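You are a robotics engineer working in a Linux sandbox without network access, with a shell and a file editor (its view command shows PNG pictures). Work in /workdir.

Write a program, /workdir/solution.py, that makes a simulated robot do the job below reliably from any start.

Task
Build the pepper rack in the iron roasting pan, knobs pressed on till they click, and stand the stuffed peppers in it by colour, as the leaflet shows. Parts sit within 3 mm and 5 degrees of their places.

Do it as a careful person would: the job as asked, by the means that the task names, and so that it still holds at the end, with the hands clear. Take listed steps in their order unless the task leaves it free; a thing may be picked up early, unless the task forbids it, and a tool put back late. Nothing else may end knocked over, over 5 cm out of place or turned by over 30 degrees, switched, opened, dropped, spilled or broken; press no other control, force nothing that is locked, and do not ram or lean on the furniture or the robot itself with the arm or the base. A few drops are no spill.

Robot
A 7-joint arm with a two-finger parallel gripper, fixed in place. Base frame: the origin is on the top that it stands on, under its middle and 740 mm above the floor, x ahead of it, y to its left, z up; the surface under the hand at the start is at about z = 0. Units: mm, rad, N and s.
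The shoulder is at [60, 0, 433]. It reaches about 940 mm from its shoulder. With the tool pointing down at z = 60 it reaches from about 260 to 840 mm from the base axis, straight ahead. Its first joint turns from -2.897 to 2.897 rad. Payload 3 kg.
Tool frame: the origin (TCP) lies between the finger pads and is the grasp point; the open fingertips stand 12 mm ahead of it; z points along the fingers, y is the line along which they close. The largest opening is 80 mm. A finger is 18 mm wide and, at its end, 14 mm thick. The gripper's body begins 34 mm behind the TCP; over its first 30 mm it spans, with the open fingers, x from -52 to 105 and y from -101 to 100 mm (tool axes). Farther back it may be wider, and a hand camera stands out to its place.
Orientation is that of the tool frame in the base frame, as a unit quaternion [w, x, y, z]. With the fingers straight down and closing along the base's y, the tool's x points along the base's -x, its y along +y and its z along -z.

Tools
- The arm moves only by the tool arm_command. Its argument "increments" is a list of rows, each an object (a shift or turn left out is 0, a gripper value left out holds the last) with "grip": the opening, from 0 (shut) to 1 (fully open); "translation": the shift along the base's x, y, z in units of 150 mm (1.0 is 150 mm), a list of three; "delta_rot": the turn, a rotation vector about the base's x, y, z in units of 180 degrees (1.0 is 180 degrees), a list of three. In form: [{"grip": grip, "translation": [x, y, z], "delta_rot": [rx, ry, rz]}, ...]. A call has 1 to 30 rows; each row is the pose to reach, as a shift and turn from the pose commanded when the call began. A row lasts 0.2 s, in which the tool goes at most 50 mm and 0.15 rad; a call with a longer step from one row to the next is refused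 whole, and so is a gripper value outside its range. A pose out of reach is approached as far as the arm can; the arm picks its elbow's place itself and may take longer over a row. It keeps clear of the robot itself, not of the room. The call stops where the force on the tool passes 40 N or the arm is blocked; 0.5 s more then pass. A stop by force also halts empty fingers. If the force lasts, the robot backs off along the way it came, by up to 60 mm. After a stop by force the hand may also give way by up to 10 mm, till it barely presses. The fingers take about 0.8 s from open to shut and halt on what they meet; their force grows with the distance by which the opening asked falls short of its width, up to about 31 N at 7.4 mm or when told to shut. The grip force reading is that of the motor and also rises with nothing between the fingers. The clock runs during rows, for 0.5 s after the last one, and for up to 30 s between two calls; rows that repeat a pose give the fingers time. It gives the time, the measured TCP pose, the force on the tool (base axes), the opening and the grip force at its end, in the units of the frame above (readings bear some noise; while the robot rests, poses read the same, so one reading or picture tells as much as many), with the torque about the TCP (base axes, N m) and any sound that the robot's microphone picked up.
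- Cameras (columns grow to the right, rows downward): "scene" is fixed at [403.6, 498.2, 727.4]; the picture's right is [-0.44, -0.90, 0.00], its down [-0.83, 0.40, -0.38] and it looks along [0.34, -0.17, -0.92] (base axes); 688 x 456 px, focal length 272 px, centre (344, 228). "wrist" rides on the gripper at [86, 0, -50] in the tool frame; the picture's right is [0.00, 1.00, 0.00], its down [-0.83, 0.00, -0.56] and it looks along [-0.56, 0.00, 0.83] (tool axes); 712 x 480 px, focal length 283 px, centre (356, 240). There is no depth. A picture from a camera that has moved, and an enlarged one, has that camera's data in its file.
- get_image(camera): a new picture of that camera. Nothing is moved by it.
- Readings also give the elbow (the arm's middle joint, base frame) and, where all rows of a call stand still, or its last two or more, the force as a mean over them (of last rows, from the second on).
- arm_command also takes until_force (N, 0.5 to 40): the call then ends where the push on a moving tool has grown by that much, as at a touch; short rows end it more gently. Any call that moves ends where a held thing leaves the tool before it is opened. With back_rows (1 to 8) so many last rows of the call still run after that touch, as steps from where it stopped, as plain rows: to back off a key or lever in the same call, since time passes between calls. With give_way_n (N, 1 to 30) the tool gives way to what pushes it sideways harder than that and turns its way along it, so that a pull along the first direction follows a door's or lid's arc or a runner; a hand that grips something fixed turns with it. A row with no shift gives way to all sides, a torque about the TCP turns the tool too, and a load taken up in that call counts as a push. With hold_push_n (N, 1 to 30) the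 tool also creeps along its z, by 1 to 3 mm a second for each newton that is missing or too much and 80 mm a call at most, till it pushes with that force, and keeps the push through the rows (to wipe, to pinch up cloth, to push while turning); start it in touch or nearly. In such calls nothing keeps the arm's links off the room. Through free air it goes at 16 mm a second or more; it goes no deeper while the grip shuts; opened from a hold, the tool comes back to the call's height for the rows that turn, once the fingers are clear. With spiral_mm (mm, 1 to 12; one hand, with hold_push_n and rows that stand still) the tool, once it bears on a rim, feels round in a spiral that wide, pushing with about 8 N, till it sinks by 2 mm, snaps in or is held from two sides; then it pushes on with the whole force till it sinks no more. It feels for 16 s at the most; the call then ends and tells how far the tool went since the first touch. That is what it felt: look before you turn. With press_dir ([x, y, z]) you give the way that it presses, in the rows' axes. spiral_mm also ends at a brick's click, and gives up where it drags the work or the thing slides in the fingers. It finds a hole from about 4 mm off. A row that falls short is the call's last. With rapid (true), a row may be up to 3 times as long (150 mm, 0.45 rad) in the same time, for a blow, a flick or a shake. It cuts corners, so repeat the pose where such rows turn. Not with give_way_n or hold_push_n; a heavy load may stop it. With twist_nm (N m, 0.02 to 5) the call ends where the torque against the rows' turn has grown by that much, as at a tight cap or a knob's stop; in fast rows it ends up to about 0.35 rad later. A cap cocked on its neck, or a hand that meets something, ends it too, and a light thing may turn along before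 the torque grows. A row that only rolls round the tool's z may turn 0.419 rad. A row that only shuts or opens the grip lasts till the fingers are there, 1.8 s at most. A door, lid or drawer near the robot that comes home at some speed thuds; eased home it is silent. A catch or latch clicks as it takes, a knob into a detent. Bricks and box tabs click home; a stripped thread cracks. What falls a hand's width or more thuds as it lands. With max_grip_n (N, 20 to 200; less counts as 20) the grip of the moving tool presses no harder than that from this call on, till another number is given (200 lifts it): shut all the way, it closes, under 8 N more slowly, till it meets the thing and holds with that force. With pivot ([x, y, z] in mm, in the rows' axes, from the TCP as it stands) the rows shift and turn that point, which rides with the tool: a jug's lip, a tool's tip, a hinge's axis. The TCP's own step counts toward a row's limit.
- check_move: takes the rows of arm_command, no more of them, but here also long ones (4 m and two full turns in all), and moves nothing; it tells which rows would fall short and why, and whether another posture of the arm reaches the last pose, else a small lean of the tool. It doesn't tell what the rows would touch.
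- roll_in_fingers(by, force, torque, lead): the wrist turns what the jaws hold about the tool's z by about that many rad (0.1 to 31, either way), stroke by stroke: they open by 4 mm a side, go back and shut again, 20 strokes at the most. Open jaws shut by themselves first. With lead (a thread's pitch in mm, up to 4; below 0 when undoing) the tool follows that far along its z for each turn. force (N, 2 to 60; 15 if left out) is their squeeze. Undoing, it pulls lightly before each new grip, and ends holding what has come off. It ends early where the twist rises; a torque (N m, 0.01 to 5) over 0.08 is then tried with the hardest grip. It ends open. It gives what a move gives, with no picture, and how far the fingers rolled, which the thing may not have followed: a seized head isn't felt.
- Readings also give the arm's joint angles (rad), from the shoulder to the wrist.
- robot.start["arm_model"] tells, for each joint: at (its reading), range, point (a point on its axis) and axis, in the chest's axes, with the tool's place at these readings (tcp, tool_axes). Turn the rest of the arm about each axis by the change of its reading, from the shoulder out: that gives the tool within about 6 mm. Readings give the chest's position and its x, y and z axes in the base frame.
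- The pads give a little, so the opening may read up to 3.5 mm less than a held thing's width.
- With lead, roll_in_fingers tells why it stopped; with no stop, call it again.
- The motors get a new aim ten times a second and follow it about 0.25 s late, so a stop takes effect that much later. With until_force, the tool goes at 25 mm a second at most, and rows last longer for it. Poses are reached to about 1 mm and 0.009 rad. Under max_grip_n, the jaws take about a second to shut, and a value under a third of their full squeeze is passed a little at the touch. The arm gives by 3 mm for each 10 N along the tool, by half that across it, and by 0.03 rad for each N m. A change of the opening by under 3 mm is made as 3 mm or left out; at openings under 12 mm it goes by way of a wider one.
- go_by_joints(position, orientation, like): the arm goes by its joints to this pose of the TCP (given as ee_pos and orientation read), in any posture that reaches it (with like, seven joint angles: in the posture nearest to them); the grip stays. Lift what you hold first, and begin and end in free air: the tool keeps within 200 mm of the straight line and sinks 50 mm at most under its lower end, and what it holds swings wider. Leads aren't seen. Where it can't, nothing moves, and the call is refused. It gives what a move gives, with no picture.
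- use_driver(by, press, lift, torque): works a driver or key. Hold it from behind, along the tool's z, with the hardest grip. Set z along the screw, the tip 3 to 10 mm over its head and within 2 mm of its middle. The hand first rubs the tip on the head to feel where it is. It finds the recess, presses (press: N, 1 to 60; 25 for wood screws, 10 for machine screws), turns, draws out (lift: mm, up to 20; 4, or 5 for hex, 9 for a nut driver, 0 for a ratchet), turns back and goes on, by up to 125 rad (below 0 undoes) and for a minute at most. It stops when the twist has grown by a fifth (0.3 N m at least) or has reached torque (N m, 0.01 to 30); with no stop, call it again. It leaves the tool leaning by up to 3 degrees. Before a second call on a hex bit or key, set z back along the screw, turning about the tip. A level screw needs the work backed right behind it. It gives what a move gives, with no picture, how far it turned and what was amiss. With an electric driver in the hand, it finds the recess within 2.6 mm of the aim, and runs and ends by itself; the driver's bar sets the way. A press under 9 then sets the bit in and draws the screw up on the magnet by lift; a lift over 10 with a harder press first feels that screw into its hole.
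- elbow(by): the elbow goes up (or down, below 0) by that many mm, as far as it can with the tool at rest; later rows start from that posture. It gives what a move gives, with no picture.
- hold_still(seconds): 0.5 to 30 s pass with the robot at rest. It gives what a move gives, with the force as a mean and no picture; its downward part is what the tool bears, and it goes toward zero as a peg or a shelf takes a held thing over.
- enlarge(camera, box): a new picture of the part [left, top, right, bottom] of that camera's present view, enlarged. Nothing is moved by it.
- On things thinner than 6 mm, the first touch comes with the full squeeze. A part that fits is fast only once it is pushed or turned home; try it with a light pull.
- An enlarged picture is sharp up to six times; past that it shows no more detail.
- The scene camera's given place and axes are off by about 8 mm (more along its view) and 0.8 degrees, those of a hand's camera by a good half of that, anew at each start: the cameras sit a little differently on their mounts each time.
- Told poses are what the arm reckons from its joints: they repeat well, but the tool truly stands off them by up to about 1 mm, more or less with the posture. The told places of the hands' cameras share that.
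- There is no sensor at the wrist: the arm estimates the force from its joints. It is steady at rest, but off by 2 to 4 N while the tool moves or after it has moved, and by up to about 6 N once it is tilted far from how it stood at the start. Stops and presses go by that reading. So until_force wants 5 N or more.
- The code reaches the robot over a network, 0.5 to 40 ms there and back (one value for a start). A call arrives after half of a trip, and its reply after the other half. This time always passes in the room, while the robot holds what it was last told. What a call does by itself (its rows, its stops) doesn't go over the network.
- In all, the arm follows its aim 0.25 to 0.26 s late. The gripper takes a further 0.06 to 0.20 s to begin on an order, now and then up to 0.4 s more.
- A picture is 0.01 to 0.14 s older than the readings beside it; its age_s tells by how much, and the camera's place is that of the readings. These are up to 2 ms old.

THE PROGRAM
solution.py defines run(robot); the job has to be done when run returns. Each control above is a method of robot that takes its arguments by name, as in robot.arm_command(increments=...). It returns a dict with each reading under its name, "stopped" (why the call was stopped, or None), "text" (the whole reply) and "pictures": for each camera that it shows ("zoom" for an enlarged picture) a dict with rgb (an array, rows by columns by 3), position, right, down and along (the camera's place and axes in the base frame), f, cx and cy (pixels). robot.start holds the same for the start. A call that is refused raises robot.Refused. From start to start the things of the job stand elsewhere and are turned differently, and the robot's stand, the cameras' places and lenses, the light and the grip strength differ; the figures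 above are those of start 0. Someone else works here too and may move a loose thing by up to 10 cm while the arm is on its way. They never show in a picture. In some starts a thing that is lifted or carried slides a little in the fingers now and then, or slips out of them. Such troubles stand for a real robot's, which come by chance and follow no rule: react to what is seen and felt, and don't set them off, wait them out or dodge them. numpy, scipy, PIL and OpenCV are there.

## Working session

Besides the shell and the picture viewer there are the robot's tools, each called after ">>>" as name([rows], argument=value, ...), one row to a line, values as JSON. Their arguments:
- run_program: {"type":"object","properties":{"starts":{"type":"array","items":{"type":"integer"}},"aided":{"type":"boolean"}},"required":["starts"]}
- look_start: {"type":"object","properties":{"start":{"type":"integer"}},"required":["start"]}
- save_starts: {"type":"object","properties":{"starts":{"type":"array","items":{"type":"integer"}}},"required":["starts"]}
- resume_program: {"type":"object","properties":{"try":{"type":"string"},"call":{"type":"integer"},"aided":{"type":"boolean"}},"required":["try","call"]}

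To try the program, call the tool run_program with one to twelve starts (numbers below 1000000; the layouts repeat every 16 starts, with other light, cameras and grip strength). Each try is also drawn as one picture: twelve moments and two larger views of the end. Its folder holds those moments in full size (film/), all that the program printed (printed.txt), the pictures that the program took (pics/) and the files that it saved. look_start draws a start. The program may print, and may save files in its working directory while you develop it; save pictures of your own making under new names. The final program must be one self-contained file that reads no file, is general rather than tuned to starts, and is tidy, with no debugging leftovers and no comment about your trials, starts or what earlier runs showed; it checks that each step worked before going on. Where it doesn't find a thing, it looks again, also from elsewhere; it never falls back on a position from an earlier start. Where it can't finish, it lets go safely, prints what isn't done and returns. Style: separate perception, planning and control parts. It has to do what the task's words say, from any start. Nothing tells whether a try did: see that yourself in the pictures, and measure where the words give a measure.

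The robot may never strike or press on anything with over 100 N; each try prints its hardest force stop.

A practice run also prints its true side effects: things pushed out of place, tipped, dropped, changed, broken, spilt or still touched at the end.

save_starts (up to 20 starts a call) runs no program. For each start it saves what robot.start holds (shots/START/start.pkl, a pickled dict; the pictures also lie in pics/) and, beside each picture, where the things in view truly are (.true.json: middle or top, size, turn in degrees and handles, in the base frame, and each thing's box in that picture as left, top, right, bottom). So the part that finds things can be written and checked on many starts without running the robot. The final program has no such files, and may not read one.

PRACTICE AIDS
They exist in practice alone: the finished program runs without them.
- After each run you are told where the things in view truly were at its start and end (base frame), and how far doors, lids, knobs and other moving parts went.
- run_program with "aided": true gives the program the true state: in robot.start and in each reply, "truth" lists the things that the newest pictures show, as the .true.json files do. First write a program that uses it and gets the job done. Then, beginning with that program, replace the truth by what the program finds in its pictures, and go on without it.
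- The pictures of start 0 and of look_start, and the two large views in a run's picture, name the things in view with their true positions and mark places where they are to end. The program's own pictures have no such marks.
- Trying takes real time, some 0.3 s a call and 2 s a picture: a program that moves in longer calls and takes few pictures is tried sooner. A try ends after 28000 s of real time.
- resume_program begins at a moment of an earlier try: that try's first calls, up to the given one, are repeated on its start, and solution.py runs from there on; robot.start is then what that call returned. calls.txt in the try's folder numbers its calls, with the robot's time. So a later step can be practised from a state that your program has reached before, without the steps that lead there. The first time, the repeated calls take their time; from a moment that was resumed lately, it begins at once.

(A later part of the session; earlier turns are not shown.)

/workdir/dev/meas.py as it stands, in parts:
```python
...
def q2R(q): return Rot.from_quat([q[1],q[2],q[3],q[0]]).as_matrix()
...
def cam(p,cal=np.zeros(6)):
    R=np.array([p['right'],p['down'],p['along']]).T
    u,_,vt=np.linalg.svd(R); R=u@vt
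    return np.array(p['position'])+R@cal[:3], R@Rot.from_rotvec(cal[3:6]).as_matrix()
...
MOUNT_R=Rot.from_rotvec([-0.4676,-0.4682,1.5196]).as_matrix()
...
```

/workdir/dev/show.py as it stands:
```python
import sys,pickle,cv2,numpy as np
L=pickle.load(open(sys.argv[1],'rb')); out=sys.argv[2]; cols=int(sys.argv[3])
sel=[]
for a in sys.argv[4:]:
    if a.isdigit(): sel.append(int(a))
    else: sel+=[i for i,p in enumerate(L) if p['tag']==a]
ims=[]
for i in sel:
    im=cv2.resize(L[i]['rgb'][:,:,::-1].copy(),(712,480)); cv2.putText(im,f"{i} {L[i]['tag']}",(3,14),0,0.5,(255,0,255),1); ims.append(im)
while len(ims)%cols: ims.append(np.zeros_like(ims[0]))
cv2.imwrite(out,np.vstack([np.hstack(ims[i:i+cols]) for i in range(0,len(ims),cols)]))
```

View /workdir/m0.png

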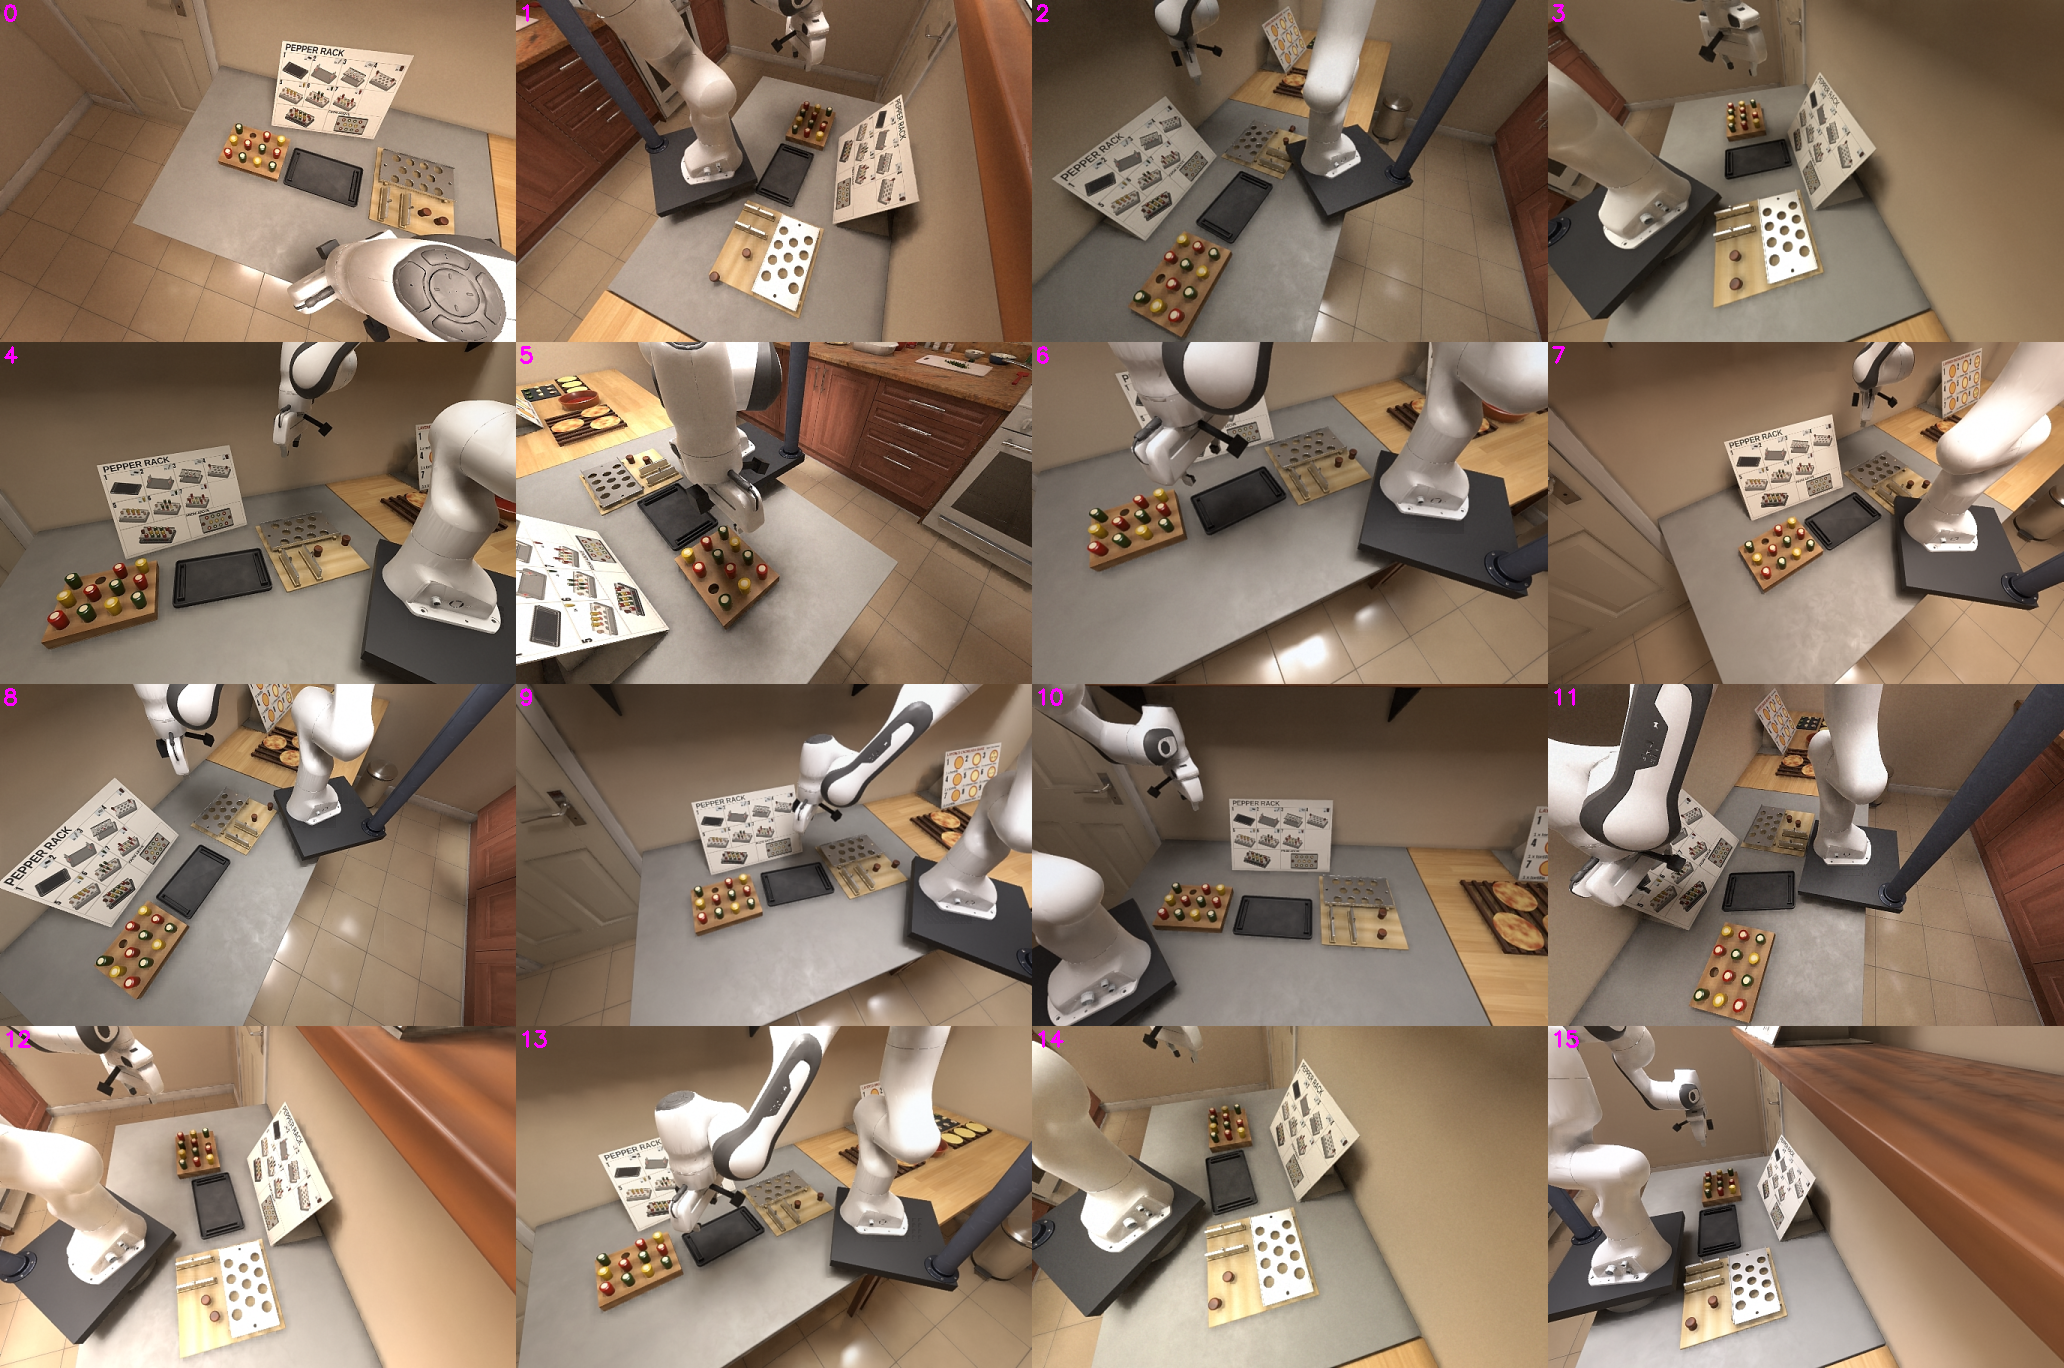

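```bash
cd /workdir && python3 - <<'E'
import json,pickle,collections
for i in (1,3,10):
    t=json.load(open(f'shots/{i}/pics/000_scene.true.json'))
    print(type(t), collections.Counter(x['name'] for x in (t if isinstance(t,list) else t['things'])))
for f in ('runs/004_start0/log.pkl','runs/005_start4/log.pkl','runs/006_start4/log.pkl'):
    L=pickle.load(open(f,'rb')); print(f,[ (i,p['tag']) for i,p in enumerate(L)])
L=pickle.load(open('runs/006_start4/log.pkl','rb'))
print([ (t['name'],t['centre']) for t in L[-1]['truth']])
E
cat runs/006_start4/printed.txt | cut -c1-260 | head -70
```

```text
<class 'dict'> Counter({'stuffed pepper': 11, 'rack leg': 2, 'iron roasting pan': 1, 'holed plate': 1, 'wooden knob': 1})
<class 'dict'> Counter({'stuffed pepper': 11, 'rack leg': 2, 'iron roasting pan': 1, 'holed plate': 1, 'wooden knob': 1})
<class 'dict'> Counter({'stuffed pepper': 11, 'rack leg': 2, 'iron roasting pan': 1, 'holed plate': 1, 'wooden knob': 1})
runs/004_start0/log.pkl [(0, 'pan'), (1, 'panz'), (2, 'pan'), (3, 'panz'), (4, 'pan'), (5, 'panz'), (6, 'pan'), (7, 'panz'), (8, 'plate'), (9, 'platez'), (10, 'plate'), (11, 'platez'), (12, 'plate'), (13, 'platez'), (14, 'plate'), (15, 'platez'), (16, 'leg'), (17, 'legz'), (18, 'leg'), (19, 'legz'), (20, 'leg'), (21, 'legz'), (22, 'pep'), (23, 'pepz'), (24, 'pep'), (25, 'pepz'), (26, 'pep'), (27, 'pepz'), (28, 'pep'), (29, 'pepz')]
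runs/005_start4/log.pkl [(0, 'grip'), (1, 'grip'), (2, 'grip'), (3, 'pan'), (4, 'panz'), (5, 'pan'), (6, 'panz'), (7, 'pan'), (8, 'panz'), (9, 'pan'), (10, 'panz'), (11, 'pan'), (12, 'panz'), (13, 'pan'), (14, 'panz'), (15, 'slot'), (16, 'slotz'), (17, 'slot'), (18, 'slotz'), (19, 'slot'), (20, 'slotz'), (21, 'plate'), (22, 'platez'), (23, 'plate'), (24, 'platez'), (25, 'plate'), (26, 'platez'), (27, 'plate'), (28, 'platez'), (29, 'plate'), (30, 'platez'), (31, 'plate'), (32, 'platez'), (33, 'leg'), (34, 'legz'), (35, 'knob'), (36, 'leg'), (37, 'legz'), (38, 'knob'), (39, 'leg'), (40, 'legz'), (41, 'knob'), (42, 'leg'), (43, 'legz'), (44, 'knob'), (45, 'leg'), (46, 'legz'), (47, 'knob'), (48, 'leg'), (49, 'legz'), (50, 'knob')]
runs/006_start4/log.pkl [(0, 'leghover'), (1, 'legdown'), (2, 'leggrip'), (3, 'legheld'), (4, 'legover'), (5, 'legover'), (6, 'legin'), (7, 'legin'), (8, 'legdone'), (9, 'leghover'), (10, 'legdown'), (11, 'leggrip'), (12, 'legheld'), (13, 'legover'), (14, 'legover'), (15, 'legin'), (16, 'legin'), (17, 'legdone'), (18, 'platehover'), (19, 'plategrip'), (20, 'plateheld'), (21, 'plateheld'), (22, 'plateover'), (23, 'plateover'), (24, 'platein'), (25, 'platein'), (26, 'platedone'), (27, 'knobhover'), (28, 'knobgrip'), (29, 'knobheld'), (30, 'knobheld'), (31, 'hand'), (32, 'knobover'), (33, 'knobin'), (34, 'knobin'), (35, 'knobin'), (36, 'knobdone'), (37, 'pephover'), (38, 'pepgrip'), (39, 'pepheld'), (40, 'pepheld'), (41, 'pepheld'), (42, 'pepover'), (43, 'pepin'), (44, 'pepdone'), (45, 'done')]
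[('iron roasting pan', [532.0, 133.0, 10.0]), ('rack leg', [619.0, 207.0, 35.0]), ('rack leg', [444.0, 60.0, 35.0]), ('holed plate', [531.0, 133.0, 52.0]), ('stuffed pepper', [763.0, 438.0, 40.0]), ('stuffed pepper', [763.0, 358.0, 40.0]), ('stuffed pepper', [684.0, 279.0, 40.0]), ('stuffed pepper', [763.0, 279.0, 40.0]), ('stuffed pepper', [723.0, 398.0, 40.0]), ('stuffed pepper', [644.0, 319.0, 40.0]), ('stuffed pepper', [842.0, 358.0, 40.0]), ('stuffed pepper', [723.0, 319.0, 40.0]), ('stuffed pepper', [530.0, 133.0, 40.0]), ('stuffed pepper', [803.0, 398.0, 40.0]), ('stuffed pepper', [723.0, 240.0, 40.0]), ('wooden knob', [444.0, 60.0, 64.0])]
hover want [361.   27.4 100. ] got [360.5, 27.3, 100.0] rot err [-0.0008 -0.0018  0.0018] F [0.8, -0.9, 0.6] w 30.4 0.0 t 2.4 stop None wall 1.8
down want [361.   27.4  40. ] got [360.7, 27.9, 39.8] rot err [-0.0008 -0.0018  0.0018] F [0.2, 0.0, 1.0] w 30.4 0.0 t 4.0 stop None wall 1.2
grip want [361.   27.4  40. ] got [360.6, 27.8, 39.8] rot err [-0.0008 -0.0018  0.0018] F [0.0, -0.1, 1.1] w 7.8 31.6 t 5.3 stop None wall 2.2
     {'mean force': [0.12, -0.06, 1.15], 'moment': [0.0, 0.02, 0.05], 'joint angles': [-0.264, 0.733, 0.489, 2.723, 0.923, -0.407, 0.014], "joints allow a turn about the tool's z of": [2.443, -5.76]}
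lift want [361.   27.4 110. ] got [361.2, 27.3, 110.2] rot err [-0.0008 -0.0018  0.0018] F [-0.1, 1.3, -1.7] w 7.8 31.1 t 7.4 stop None wall 3.8
     {'mean force': [-0.14, 1.06, -1.53], 'moment': [0.11, -0.09, -0.05], 'joint angles': [0.14, 0.347, 0.197, 2.834, 1.091, -0.077, 0.017], "joints allow a turn about the tool's z of": [2.269, -5.585]}
 want [618.5 205.8 110. ] got [618.2, 206.0, 109.8] rot err [-0.0036  0.0017  0.0031] F [-1.4, -0.3, 0.5] w 7.8 30.9 t 9.8 stop None wall 3.6
 want [618.5 205.8  62. ] got [618.3, 205.5, 61.5] rot err [-0.0036  0.0017  0.0031] F [-0.3, 0.1, -0.5] w 7.8 30.8 t 11.3 stop None wall 2.5
insert want [618.5 205.8  30. ] got [619.0, 205.8, 39.0] rot err [ 0.0036 -0.0017 -0.0014] F [0.1, 0.6, 2.1] w 7.8 31.1 t 14.0 stop stopped in row 11: the force on the tool changed by as much as was asked; the commanded pose now lies on the row's line, as far 
     {'moment': [0.07, -0.24, 0.07], 'joint angles': [0.71, 0.915, -0.316, 1.881, 0.621, 0.442, 0.813], "joints allow a turn about the tool's z of": [1.571, -5.585], 'stopped in row 11': "the force on the tool changed by as much as was asked; the commanded pos
grip want [619.  205.8  39. ] got [619.1, 205.8, 38.6] rot err [ 0.0046 -0.0043 -0.0018] F [0.3, 0.0, 2.5] w 23.8 0.0 t 15.4 stop None wall 2.4
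     {'mean force': [0.1, 0.09, 2.53], 'moment': [0.29, -0.22, 0.13], 'joint angles': [0.705, 0.915, -0.311, 1.883, 0.625, 0.435, 0.808], "joints allow a turn about the tool's z of": [1.571, -5.585]}
 want [618.5 205.8 130. ] got [617.8, 206.3, 129.3] rot err [ 0.001  -0.0027 -0.    ] F [-1.1, 0.8, 0.6] w 23.8 0.0 t 17.1 stop None wall 2.3
hover want [311.7 -22.2 100. ] got [311.3, -22.2, 99.2] rot err [-0.0074  0.0031 -0.0008] F [1.2, 1.4, 2.0] w 29.8 0.1 t 20.0 stop None wall 2.7
down want [311.7 -22.2  40. ] got [311.2, -22.4, 39.6] rot err [-0.0074  0.0031 -0.0008] F [1.4, 0.9, 0.5] w 29.8 0.0 t 21.6 stop None wall 1.6
grip want [311.7 -22.2  40. ] got [311.3, -22.3, 39.6] rot err [-0.0063  0.0004 -0.0027] F [1.4, 0.6, 2.7] w 7.8 31.9 t 22.9 stop None wall 2.6
     {'mean force': [1.45, 0.79, 0.82], 'moment': [0.21, 0.08, 0.04], 'joint angles': [-0.55, 0.799, 0.536, 2.855, 0.759, -0.572, -0.044], "joints allow a turn about the tool's z of": [2.094, -5.061]}
lift want [311.7 -22.2 110. ] got [310.7, -21.7, 109.0] rot err [-0.0074  0.0031 -0.0027] F [0.2, 2.3, -1.4] w 7.8 31.4 t 25.1 stop None wall 3.4
     {'mean force': [-0.13, 2.09, -1.38], 'moment': [-0.16, -0.04, -0.08], 'joint angles': [-0.485, 0.398, 0.614, 2.985, 0.948, -0.286, -0.051], "joints allow a turn about the tool's z of": [2.618, -3.84]}
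 want [443.9  59.2 110. ] got [443.2, 58.9, 109.1] rot err [ 0.0018 -0.0008 -0.0014] F [0.7, 0.6, -1.9] w 7.8 30.4 t 27.0 stop None wall 3.2
 want [443.9  59.2  62. ] got [443.0, 59.3, 61.1] rot err [ 0.      0.     -0.0014] F [-0.1, -0.3, 2.1] w 7.8 30.7 t 28.5 stop None wall 2.1
insert want [443.9  59.2  30. ] got [444.0, 59.4, 36.7] rot err [ 0.0018 -0.0008 -0.0014] F [-0.6, 1.6, 1.5] w 7.8 31.1 t 31.3 stop stopped in row 11: the force on the tool changed by as much as was asked; the commanded pose now lies on the row's line, as far 
     {'moment': [0.05, -0.16, -0.07], 'joint angles': [0.274, 0.672, 0.063, 2.496, 0.983, -0.047, 0.213], "joints allow a turn about the tool's z of": [2.094, -5.76], 'stopped in row 11': "the force on the tool changed by as much as was asked; the commanded po
grip want [444.   59.4  36.7] got [444.0, 59.4, 36.7] rot err [0. 0. 0.] F [-0.5, 0.8, 0.5] w 23.8 0.2 t 32.4 stop None wall 1.3
     {'mean force': [-0.59, 0.96, 0.65], 'moment': [0.05, -0.17, -0.08], 'joint angles': [0.274, 0.672, 0.063, 2.496, 0.983, -0.047, 0.213], "joints allow a turn about the tool's z of": [2.094, -5.76]}
 want [443.9  59.2 130. ] got [443.3, 59.1, 129.8] rot err [-0.0046  0.0044  0.    ] F [0.9, 0.3, -0.3] w 23.8 0.1 t 34.1 stop None wall 1.2
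 want [ 392.5 -153.3  130. ] got [391.9, -153.9, 129.7] rot err [-0.0082  0.0012  0.0026] F [0.1, 1.2, 1.6] w 80.0 0.0 t 35.9 stop None wall 1.4
hover want [ 392.5 -153.3   55. ] got [392.4, -153.1, 54.7] rot err [-0.01    0.002   0.0026] F [0.2, 0.3, 2.6] w 80.0 0.2 t 37.6 stop None wall 1.4
down want [ 392.5 -153.3   25. ] got [392.3, -153.2, 25.0] rot err [-0.01    0.002   0.0026] F [-0.4, 0.4, 2.5] w 80.0 0.1 t 40.2 stop None wall 2.1
     {'mean force': [-0.38, 0.38, 2.47], 'moment': [-0.03, -0.08, 0.11], 'joint angles': [-0.454, 0.721, 0.211, 2.513, 1.065, -0.171, -0.572], "joints allow a turn about the tool's z of": [2.967, -6.283]}
grip want [ 392.5 -153.3   25. ] got [391.8, -154.2, 25.1] rot err [-0.0129  0.0053 -0.0018] F [-1.5, -4.5, 5.7] w 68.6 31.1 t 41.8 stop None wall 2.5
     {'mean force': [-0.19, 0.82, 2.49], 'moment': [1.14, -0.57, -0.12], 'joint angles': [-0.442, 0.721, 0.201, 2.513, 1.068, -0.166, -0.569], "joints allow a turn about the tool's z of": [2.967, -6.283]}
lift want [ 392.5 -153.3  130. ] got [392.5, -153.3, 129.4] rot err [-0.01    0.002   0.0026] F [-0.6, 0.0, -2.3] w 68.5 31.4 t 44.7 stop None wall 4.6
     {'mean force': [-0.53, -0.04, -2.22], 'moment': [0.14, -0.22, -0.1], 'joint angles': [0.101, 0.326, -0.347, 2.731, 0.777, 0.143, -0.22], "joints allow a turn about the tool's z of": [2.618, -4.887]}
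 want [531.2 132.5 130. ] got [531.4, 132.4, 130.2] rot err [-0.0073  0.0034 -0.0014] F [0.4, 0.3, -1.2] w 68.5 31.7 t 47.9 stop None wall 3.9
 want [531.2 132.5  75. ] got [530.8, 131.9, 74.9] rot err [-0.0072  0.0034  0.0012] F [0.5, 0.3, -2.5] w 68.5 31.0 t 49.6 stop None wall 3.1
insert want [531.2 132.5  42. ] got [531.0, 132.4, 48.0] rot err [-0.0091  0.0042  0.0012] F [0.0, 0.4, -1.5] w 68.5 30.6 t 52.5 stop stopped in row 12: the force on the tool changed by as much as was asked; the commanded pose now lies on the row's line, as fa
     {'moment': [0.02, -0.12, 0.17], 'joint angles': [0.651, 0.733, -0.255, 2.251, 0.745, 0.243, 0.6], "joints allow a turn about the tool's z of": [1.745, -5.585], 'stopped in row 12': "the force on the tool changed by as much as was asked; the commanded pose
grip want [531.  132.4  48. ] got [531.0, 132.4, 48.0] rot err [0. 0. 0.] F [-0.8, -0.2, 0.6] w 80.0 0.0 t 53.7 stop None wall 1.4
     {'mean force': [-0.72, -0.2, 0.17], 'moment': [0.15, -0.24, 0.07], 'joint angles': [0.649, 0.733, -0.253, 2.251, 0.745, 0.243, 0.599], "joints allow a turn about the tool's z of": [1.745, -5.585]}
 want [531.2 132.5 150. ] got [531.1, 132.5, 149.2] rot err [0. 0. 0.] F [0.6, 0.9, 0.5] w 80.0 0.0 t 56.0 stop None wall 2.4
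     {'mean force': [0.43, 0.88, 0.72], 'moment': [0.0, -0.04, 0.06], 'joint angles': [0.84, 0.464, -0.487, 2.381, 0.543, 0.405, 0.761], "joints allow a turn about the tool's z of": [1.745, -5.585]}
 want [303.9 -76.4 150. ] got [303.6, -76.5, 150.2] rot err [ 0.0029 -0.0034  0.0014] F [1.8, 0.8, 0.3] w 80.0 0.0 t 58.1 stop None wall 1.8
 want [303.9 -76.4  70. ] got [303.9, -76.5, 70.0] rot err [ 0.0018 -0.0008  0.0014] F [-0.6, -0.4, -0.8] w 50.0 0.0 t 59.7 stop None wall 1.1
 want [303.9 -76.4  32. ] got [304.4, -76.3, 31.9] rot err [ 0.0029 -0.0034  0.0014] F [0.1, 1.7, 2.0] w 50.0 0.1 t 61.5 stop None wall 2.0
grip want [303.9 -76.4  32. ] got [304.1, -76.1, 32.1] rot err [0.0026 0.0011 0.0014] F [-0.3, 3.1, 2.8] w 26.3 30.5 t 62.8 stop None wall 1.4
     {'mean force': [-0.41, 2.68, 1.99], 'moment': [-0.13, -0.1, 0.1], 'joint angles': [0.356, 0.698, -0.298, 2.615, 2.222, 0.244, -1.328], "joints allow a turn about the tool's z of": [4.363, -3.316]}
 want [303.9 -76.4 130. ] got [303.7, -76.0, 129.6] rot err [ 0.0008  0.0018 -0.0005] F [0.1, 0.1, -1.3] w 26.3 31.0 t 65.3 stop None wall 3.5
     {'mean force': [0.07, 0.07, -1.36], 'moment': [0.14, -0.13, -0.07], 'joint angles': [0.176, 0.239, -0.12, 2.904, 1.548, 0.03, -0.703], "joints allow a turn about the tool's z of": [2.793, -2.967]}
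 want [350 200 300] got [349.9, 200.5, 300.4] rot err [-0.0004  0.002  -0.0031] F [-0.2, -1.2, -1.0] w 26.3 31.3 t 70.4 stop None wall 8.1
 want [443.9  59.2 130. ] got [443.6, 59.1, 129.4] rot err [ 0.0018 -0.0008 -0.0014] F [-0.2, 1.4, -0.2] w 26.3 31.2 t 74.0 stop None wall 4.0
 want [443.9  59.2  95. ] got [443.8, 59.3, 94.8] rot err [0.0008 0.0018 0.0012] F [1.6, -0.5, 3.1] w 26.3 31.0 t 75.5 stop None wall 2.3
insert want [443.9  59.2  62. ] got [444.2, 59.9, 74.3] rot err [ 0.0018 -0.0008  0.0012] F [-0.1, -0.6, 1.6] w 26.3 31.2 t 79.0 stop stopped in row 15: the force on the tool changed by as much as was asked; the commanded pose now lies on the row's line, as fa
     {'moment': [0.28, -0.02, 0.13], 'joint angles': [1.698, 1.398, -1.121, 2.51, 1.841, 1.169, 0.042], "joints allow a turn about the tool's z of": [2.094, -3.665], 'stopped in row 15': "the force on the tool changed by as much as was asked; the commanded pos
press want [443.9  59.2  56. ] got [444.1, 59.5, 72.8] rot err [ 0.001  -0.0027 -0.    ] F [0.7, 0.0, 1.9] w 26.3 30.5 t 81.5 stop stopped in row 10: the force on the tool changed by as much as was asked; the commanded pose now lies on the row's line, as far a
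     {'moment': [0.2, -0.16, -0.06], 'joint angles': [1.695, 1.393, -1.114, 2.512, 1.848, 1.159, 0.037], "joints allow a turn about the tool's z of": [2.094, -3.665], 'heard': 'snap', 'stopped in row 10': "the force on the tool changed by as much as was asked;
grip want [444.1  59.5  72.8] got [444.6, 59.8, 72.8] rot err [-0.0028  0.0035  0.    ] F [0.3, -0.3, 0.8] w 50.3 0.1 t 82.6 stop None wall 1.1
     {'mean force': [0.31, -0.41, 1.03], 'moment': [0.08, -0.1, 0.18], 'joint angles': [1.693, 1.393, -1.115, 2.508, 1.841, 1.161, 0.042], "joints allow a turn about the tool's z of": [2.094, -3.665]}
 want [443.9  59.2 150. ] got [444.3, 60.0, 149.0] rot err [-0.0028  0.0035  0.    ] F [1.9, 0.5, -0.7] w 50.3 0.0 t 84.2 stop None wall 1.2
 want [683.7 358.  150. ] got [683.7, 358.4, 149.2] rot err [-0.01   0.008 -0.002] F [0.1, 0.7, -0.2] w 50.3 0.1 t 86.5 stop None wall 1.6
 want [683.7 358.  100. ] got [684.1, 358.5, 99.9] rot err [-0.004 -0.002 -0.002] F [-1.1, 0.3, 0.3] w 42.2 0.1 t 87.8 stop None wall 1.5
 want [683.7 358.   68. ] got [684.3, 358.0, 68.0] rot err [-0.004 -0.002 -0.002] F [-0.4, -0.3, 3.1] w 42.2 0.1 t 89.6 stop None wall 1.6
grip want [683.7 358.   68. ] got [684.3, 358.0, 68.0] rot err [-0.004 -0.002 -0.002] F [-0.4, -0.3, 3.2] w 26.0 17.0 t 91.1 stop None wall 2.2
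     {'mean force': [-0.39, -0.32, 3.18], 'moment': [0.13, -0.14, 0.13], 'joint angles': [1.206, 1.489, -1.077, 1.265, 1.319, 1.129, 0.021], "joints allow a turn about the tool's z of": [1.92, -3.665]}
 want [683.7 358.  170. ] got [684.2, 358.6, 169.7] rot err [-0.004 -0.002 -0.002] F [0.0, 2.2, -0.7] w 26.0 16.7 t 93.6 stop None wall 3.9
     {'mean force': [-0.02, 2.07, -0.5], 'moment': [-0.01, -0.13, -0.08], 'joint angles': [1.271, 1.326, -1.162, 1.374, 1.229, 1.232, 0.01], "joints allow a turn about the tool's z of": [2.094, -4.538]}
 want [350 200 300] got [350.4, 200.9, 299.9] rot err [ 0.0013 -0.0059 -0.0007] F [1.6, 1.7, 0.2] w 26.0 16.4 t 96.9 stop None wall 5.5
 want [531.2 132.5 170. ] got [531.7, 133.1, 170.8] rot err [-0.0001  0.0045 -0.0032] F [-0.3, 2.8, 0.8] w 26.0 16.3 t 101.2 stop None wall 5.6
 want [531.2 132.5 120. ] got [531.9, 132.7, 119.1] rot err [ 0.0016  0.0081 -0.0032] F [0.8, 0.3, 1.9] w 26.0 16.6 t 103.7 stop None wall 3.7
insert want [531.2 132.5  64. ] got [531.8, 132.4, 67.6] rot err [-0.0011  0.0071 -0.0032] F [0.9, -0.4, 0.9] w 26.0 17.0 t 107.2 stop stopped in row 15: the force on the tool changed by as much as was asked; the commanded pose now lies on the row's line, as f
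```

```bash
cd /workdir && python3 dev/show.py runs/006_start4/log.pkl m0.png 3 0 3 4 8 18 20 22 26 27 29 32 36 && python3 dev/show.py runs/006_start4/log.pkl m1.png 3 37 39 42 43 44 45 && python3 dev/show.py runs/004_start0/log.pkl m2.png 3 0 8 16 22 24 26
```

```text
(no output)
```

View /workdir/m0.png

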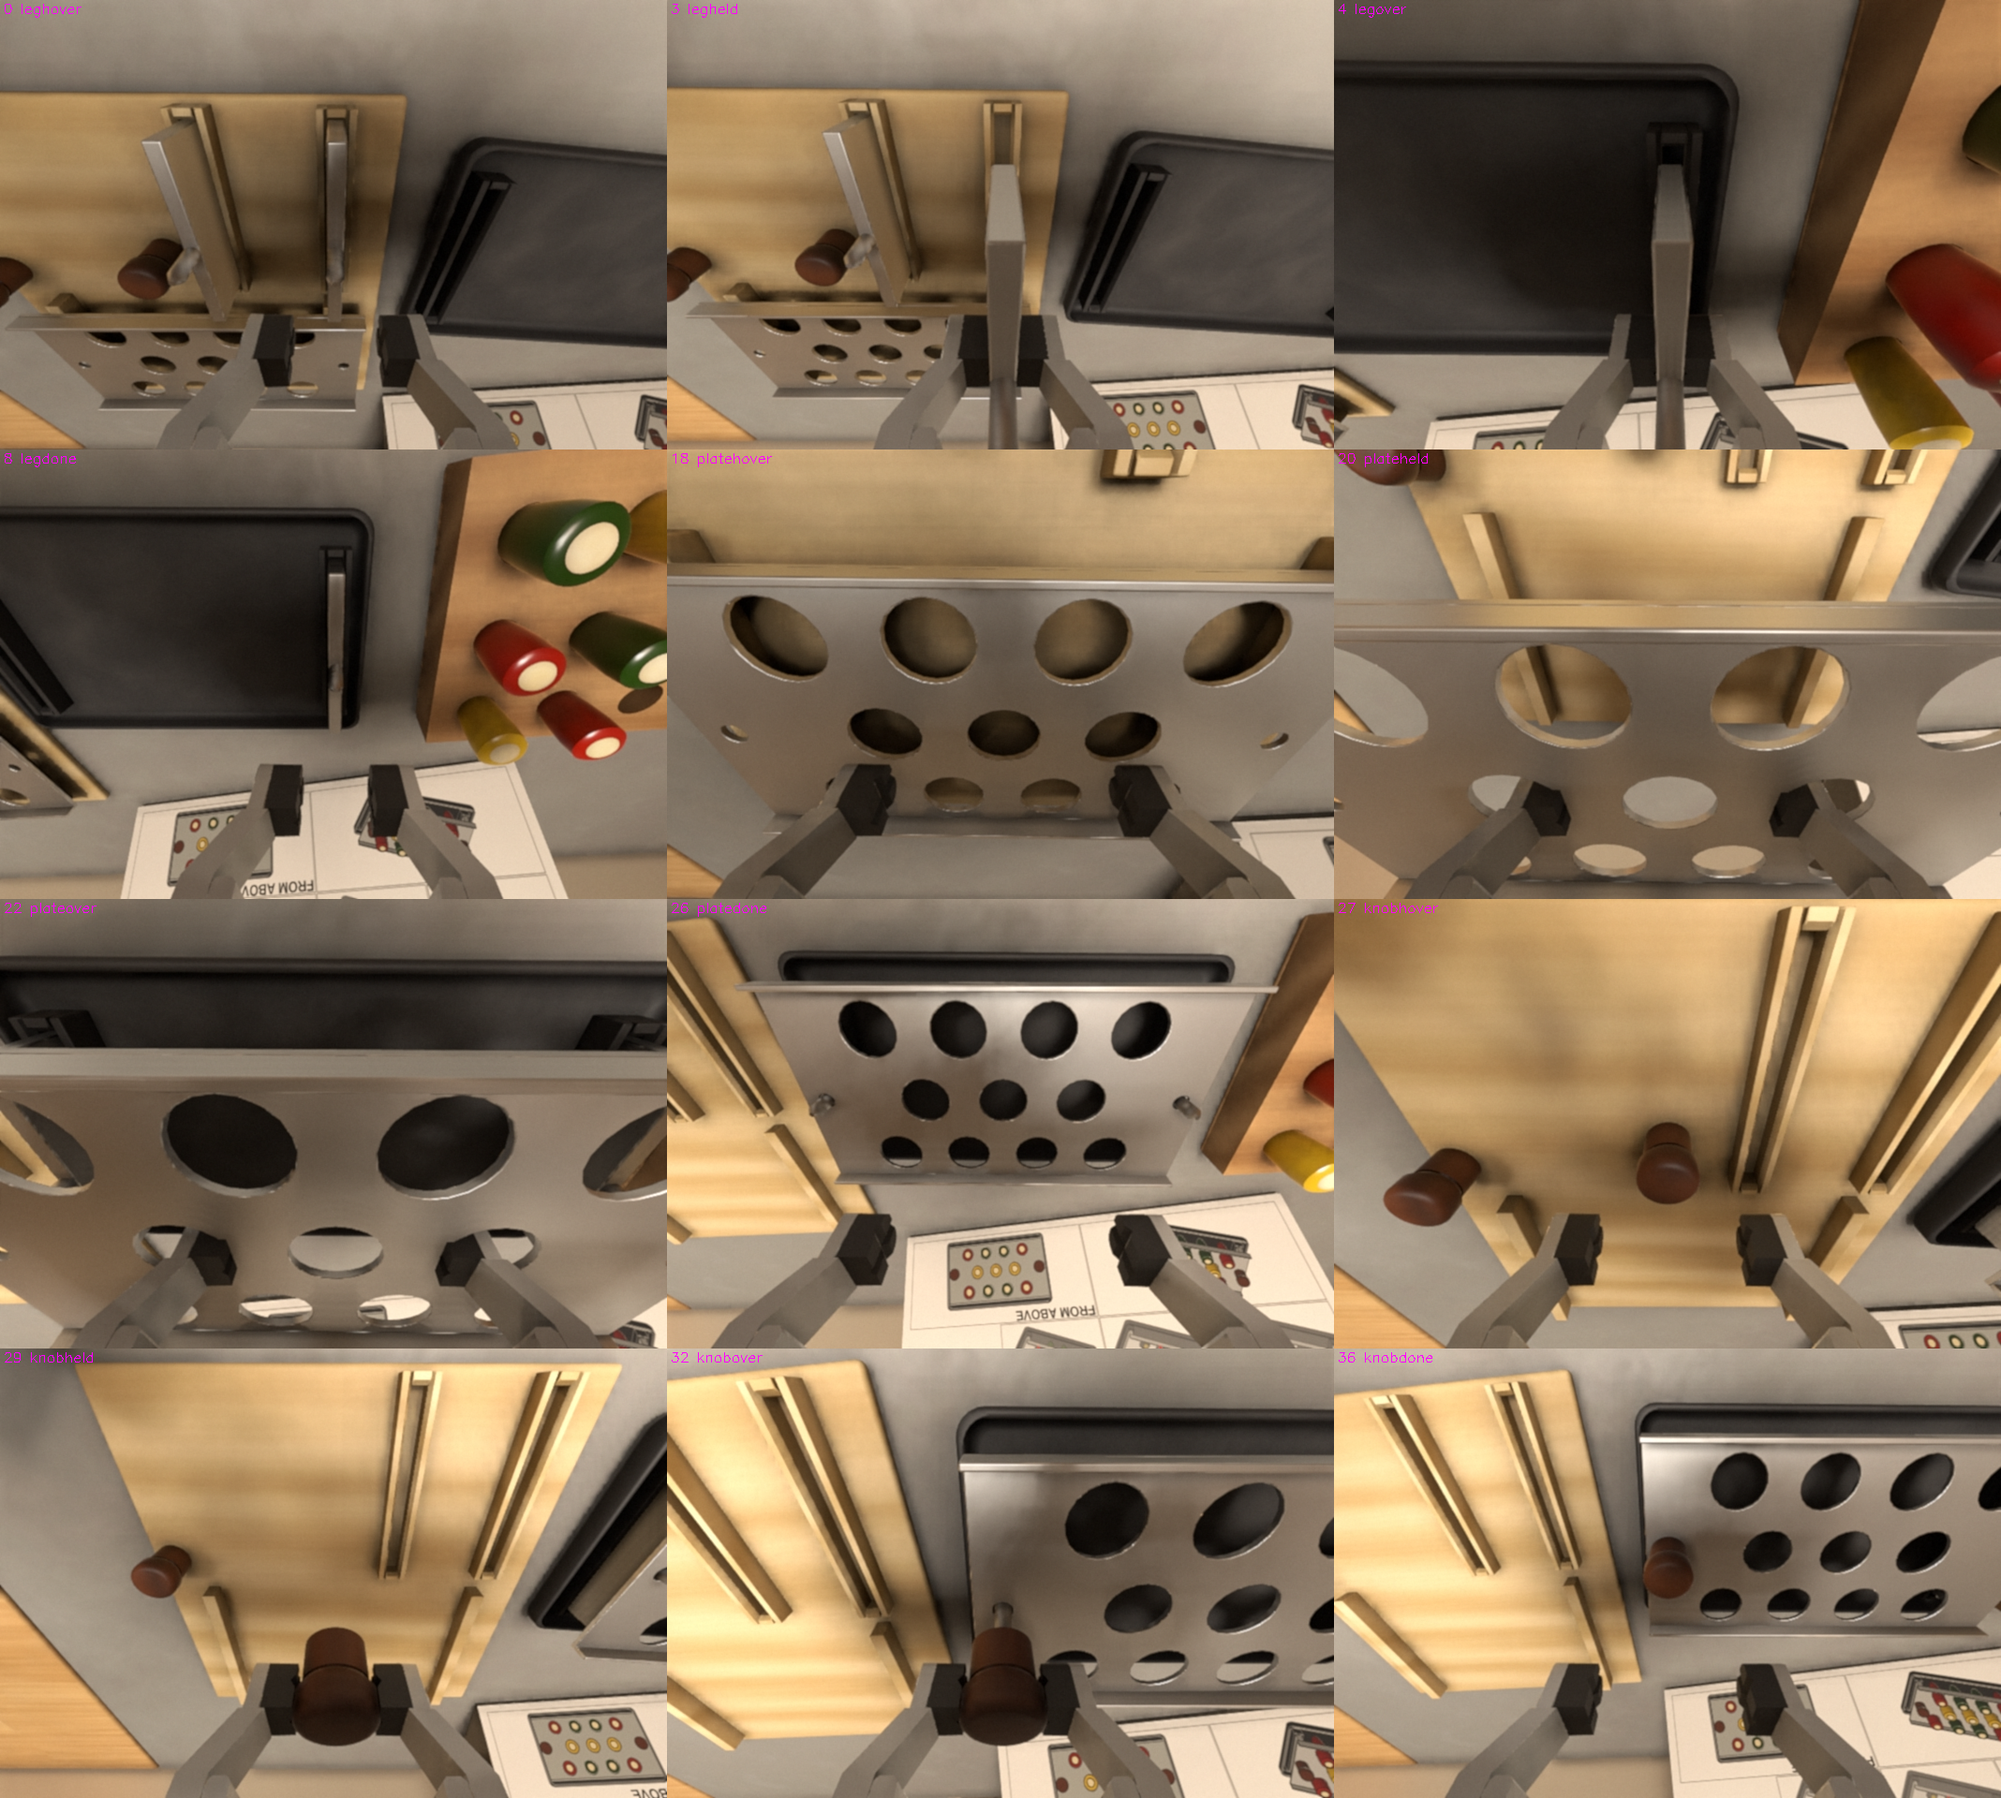

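View /workdir/m1.png

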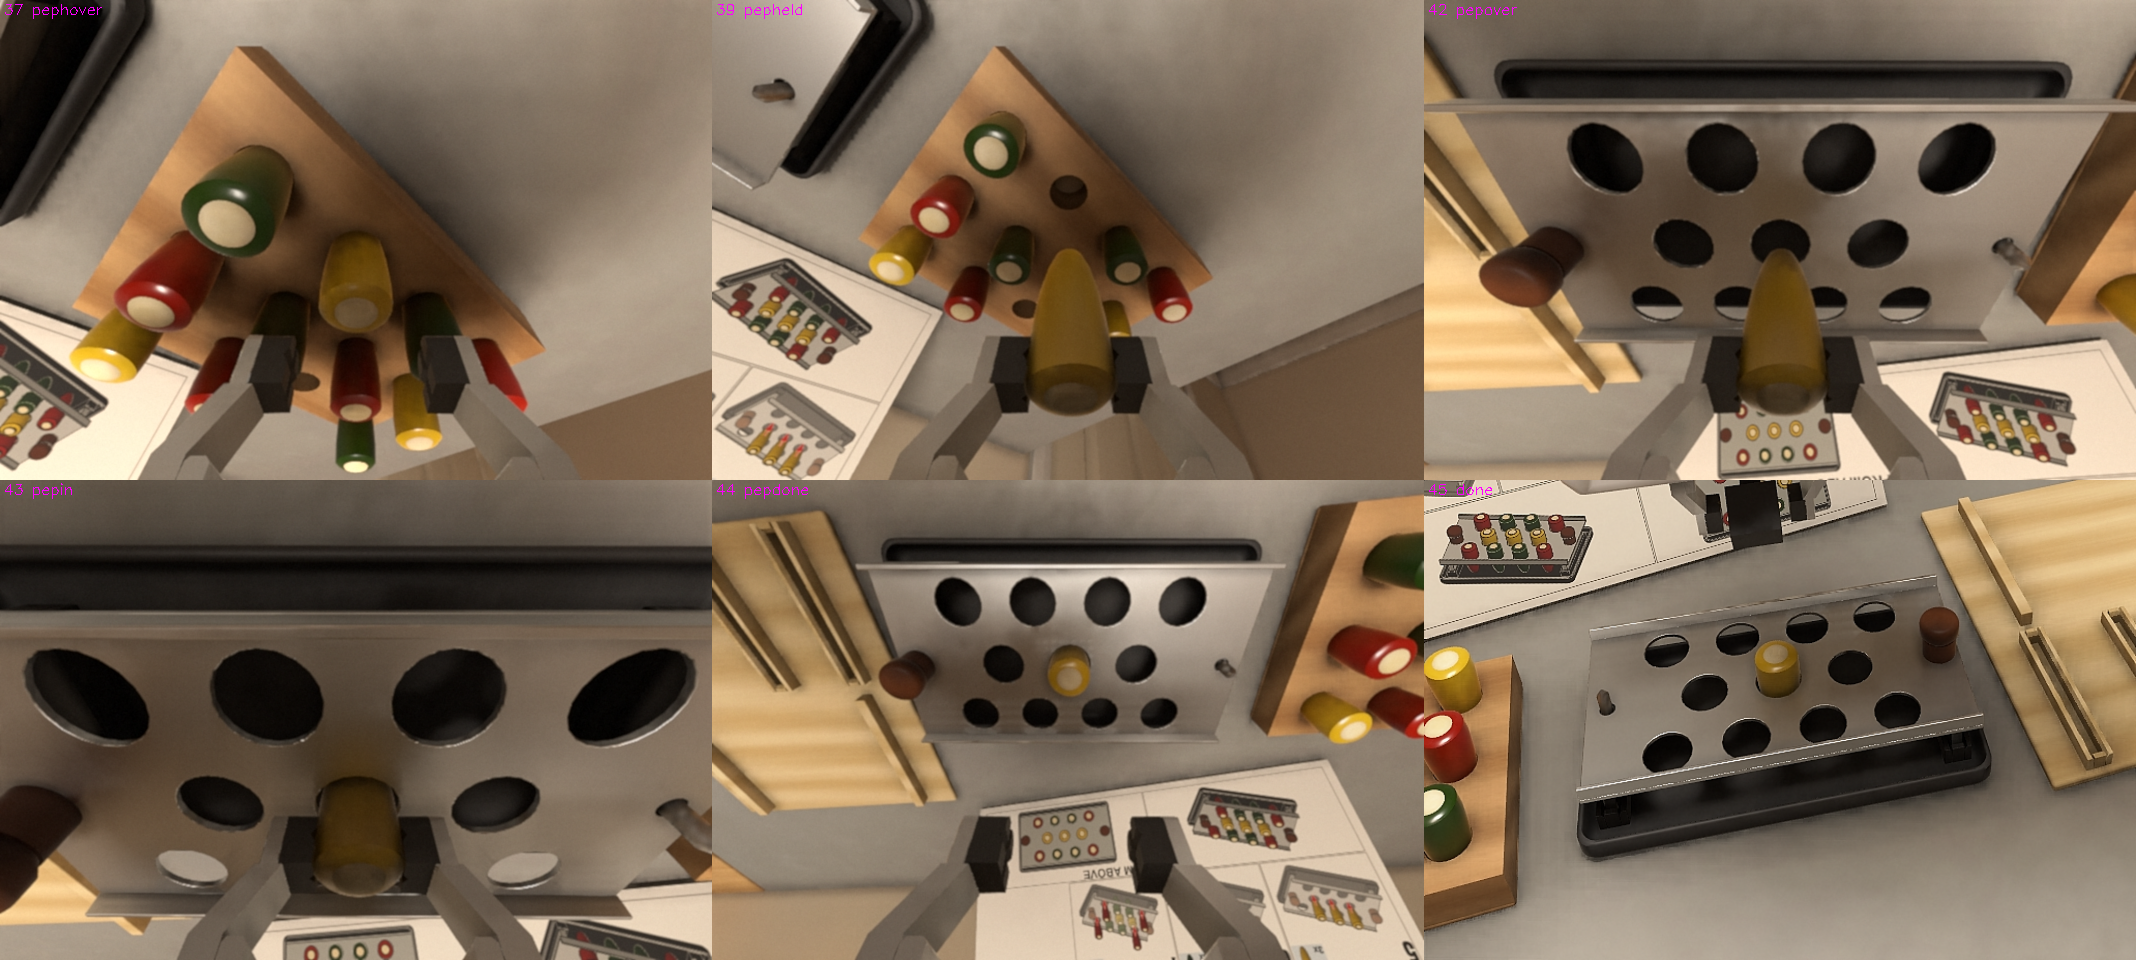

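```bash
cd /workdir && python3 - <<'E'
import sys; sys.path.insert(0,'dev')
from meas import *
np.set_printoptions(suppress=True,linewidth=200,precision=3)
for i in range(16):
    s=pickle.load(open(f'shots/{i}/start.pkl','rb')); p=s['pictures']['wrist']; o,R=cam(p)
    Rt=np.array(s['arm_model']['tool_axes']).T; Rq=q2R(s['orientation'])
    print(i,Rt.T@(o-s['ee_pos']),Rot.from_matrix(Rt.T@R).as_rotvec().round(4),Rot.from_matrix(Rq.T@R).as_rotvec().round(4),p['f'],p['rgb'].shape,np.array(s['arm_model']['tcp'])+s['chest position']-s['ee_pos'])
L=pickle.load(open('runs/005_start4/log.pkl','rb'))
d=[]
for p in L[3::2]:
    o,R=cam(p); Rt=R@MOUNT_R.T; d.append(Rt.T@(o-p['ee_pos']))
d=np.array(d); print(d.mean(0),d.std(0)); print(d.T)
E
```

```text
0 [ 86.68   -0.398 -50.935] [-0.467 -0.469  1.52 ] [-0.468 -0.469  1.52 ] 282.8 (480, 712, 3) [ 0.1 -0.2  0.1]
1 [ 85.641  -0.677 -50.169] [-0.468 -0.47   1.519] [-0.469 -0.471  1.518] 282.8 (480, 712, 3) [-0.1  0.   0.4]
2 [ 86.846   0.549 -50.821] [-0.468 -0.467  1.519] [-0.468 -0.465  1.519] 282.8 (480, 712, 3) [ 0.  -0.  -0.1]
3 [ 85.69    0.124 -50.617] [-0.469 -0.467  1.521] [-0.469 -0.467  1.52 ] 282.8 (480, 712, 3) [ 0.2  0.1 -0.2]
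4 [ 86.256  -0.456 -50.505] [-0.467 -0.468  1.521] [-0.468 -0.469  1.521] 282.8 (480, 712, 3) [ 0.1  0.  -0.3]
5 [ 85.7     0.005 -50.6  ] [-0.469 -0.469  1.518] [-0.469 -0.469  1.518] 282.8 (480, 712, 3) [-0.1 -0.5 -0.2]
6 [ 86.215  -0.742 -50.774] [-0.468 -0.466  1.521] [-0.467 -0.466  1.522] 282.8 (480, 712, 3) [-0.2 -0.2  0. ]
7 [ 85.505   0.069 -50.891] [-0.467 -0.468  1.52 ] [-0.467 -0.467  1.521] 282.8 (480, 712, 3) [-0.1  0.4  0. ]
8 [ 85.82   -0.441 -50.866] [-0.467 -0.468  1.521] [-0.467 -0.468  1.522] 282.8 (480, 712, 3) [0.  0.  0.1]
9 [ 86.905  -0.483 -51.065] [-0.468 -0.469  1.519] [-0.468 -0.468  1.519] 282.8 (480, 712, 3) [-0.1  0.2  0.3]
10 [ 85.785  -0.743 -50.626] [-0.468 -0.468  1.519] [-0.468 -0.468  1.519] 282.8 (480, 712, 3) [0.  0.1 0. ]
11 [ 86.51    0.007 -50.483] [-0.468 -0.468  1.519] [-0.468 -0.468  1.519] 282.8 (480, 712, 3) [ 0.1 -0.1  0. ]
12 [ 86.9    -0.216 -50.7  ] [-0.466 -0.467  1.522] [-0.467 -0.467  1.523] 282.8 (480, 712, 3) [-0.2  0.1  0. ]
13 [ 85.249  -0.185 -50.985] [-0.468 -0.468  1.521] [-0.467 -0.467  1.521] 282.8 (480, 712, 3) [0.  0.2 0. ]
14 [ 85.641   0.293 -50.631] [-0.468 -0.467  1.521] [-0.467 -0.467  1.521] 282.8 (480, 712, 3) [0.  0.3 0.2]
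15 [ 85.025   0.093 -50.857] [-0.469 -0.468  1.519] [-0.468 -0.468  1.52 ] 282.8 (480, 712, 3) [ 0.1 -0.1  0.1]
[ 86.174  -0.267 -50.634] [0.522 0.332 0.265]
[[ 86.96   86.548  86.256  85.993  85.779  85.736  85.974  86.867  86.844  87.013  86.609  86.258  86.242  85.551  85.563  85.493  85.493  85.384  85.676  85.676  86.307  86.657  86.657  86.641]
 [ -0.413  -0.113  -0.657  -0.3    -0.764  -0.471  -0.654  -0.423  -0.204  -0.574  -0.461  -0.342  -0.447   0.147   0.262   0.375   0.375   0.243  -0.261  -0.261  -0.657  -0.416  -0.418   0.022]
 [-50.625 -50.648 -50.572 -51.035 -50.541 -50.967 -50.896 -50.544 -50.609 -50.148 -50.487 -50.648 -50.728 -50.795 -50.849 -50.944 -50.944 -50.664 -50.755 -50.755 -50.644 -50.194 -50.194 -50.02 ]]
```

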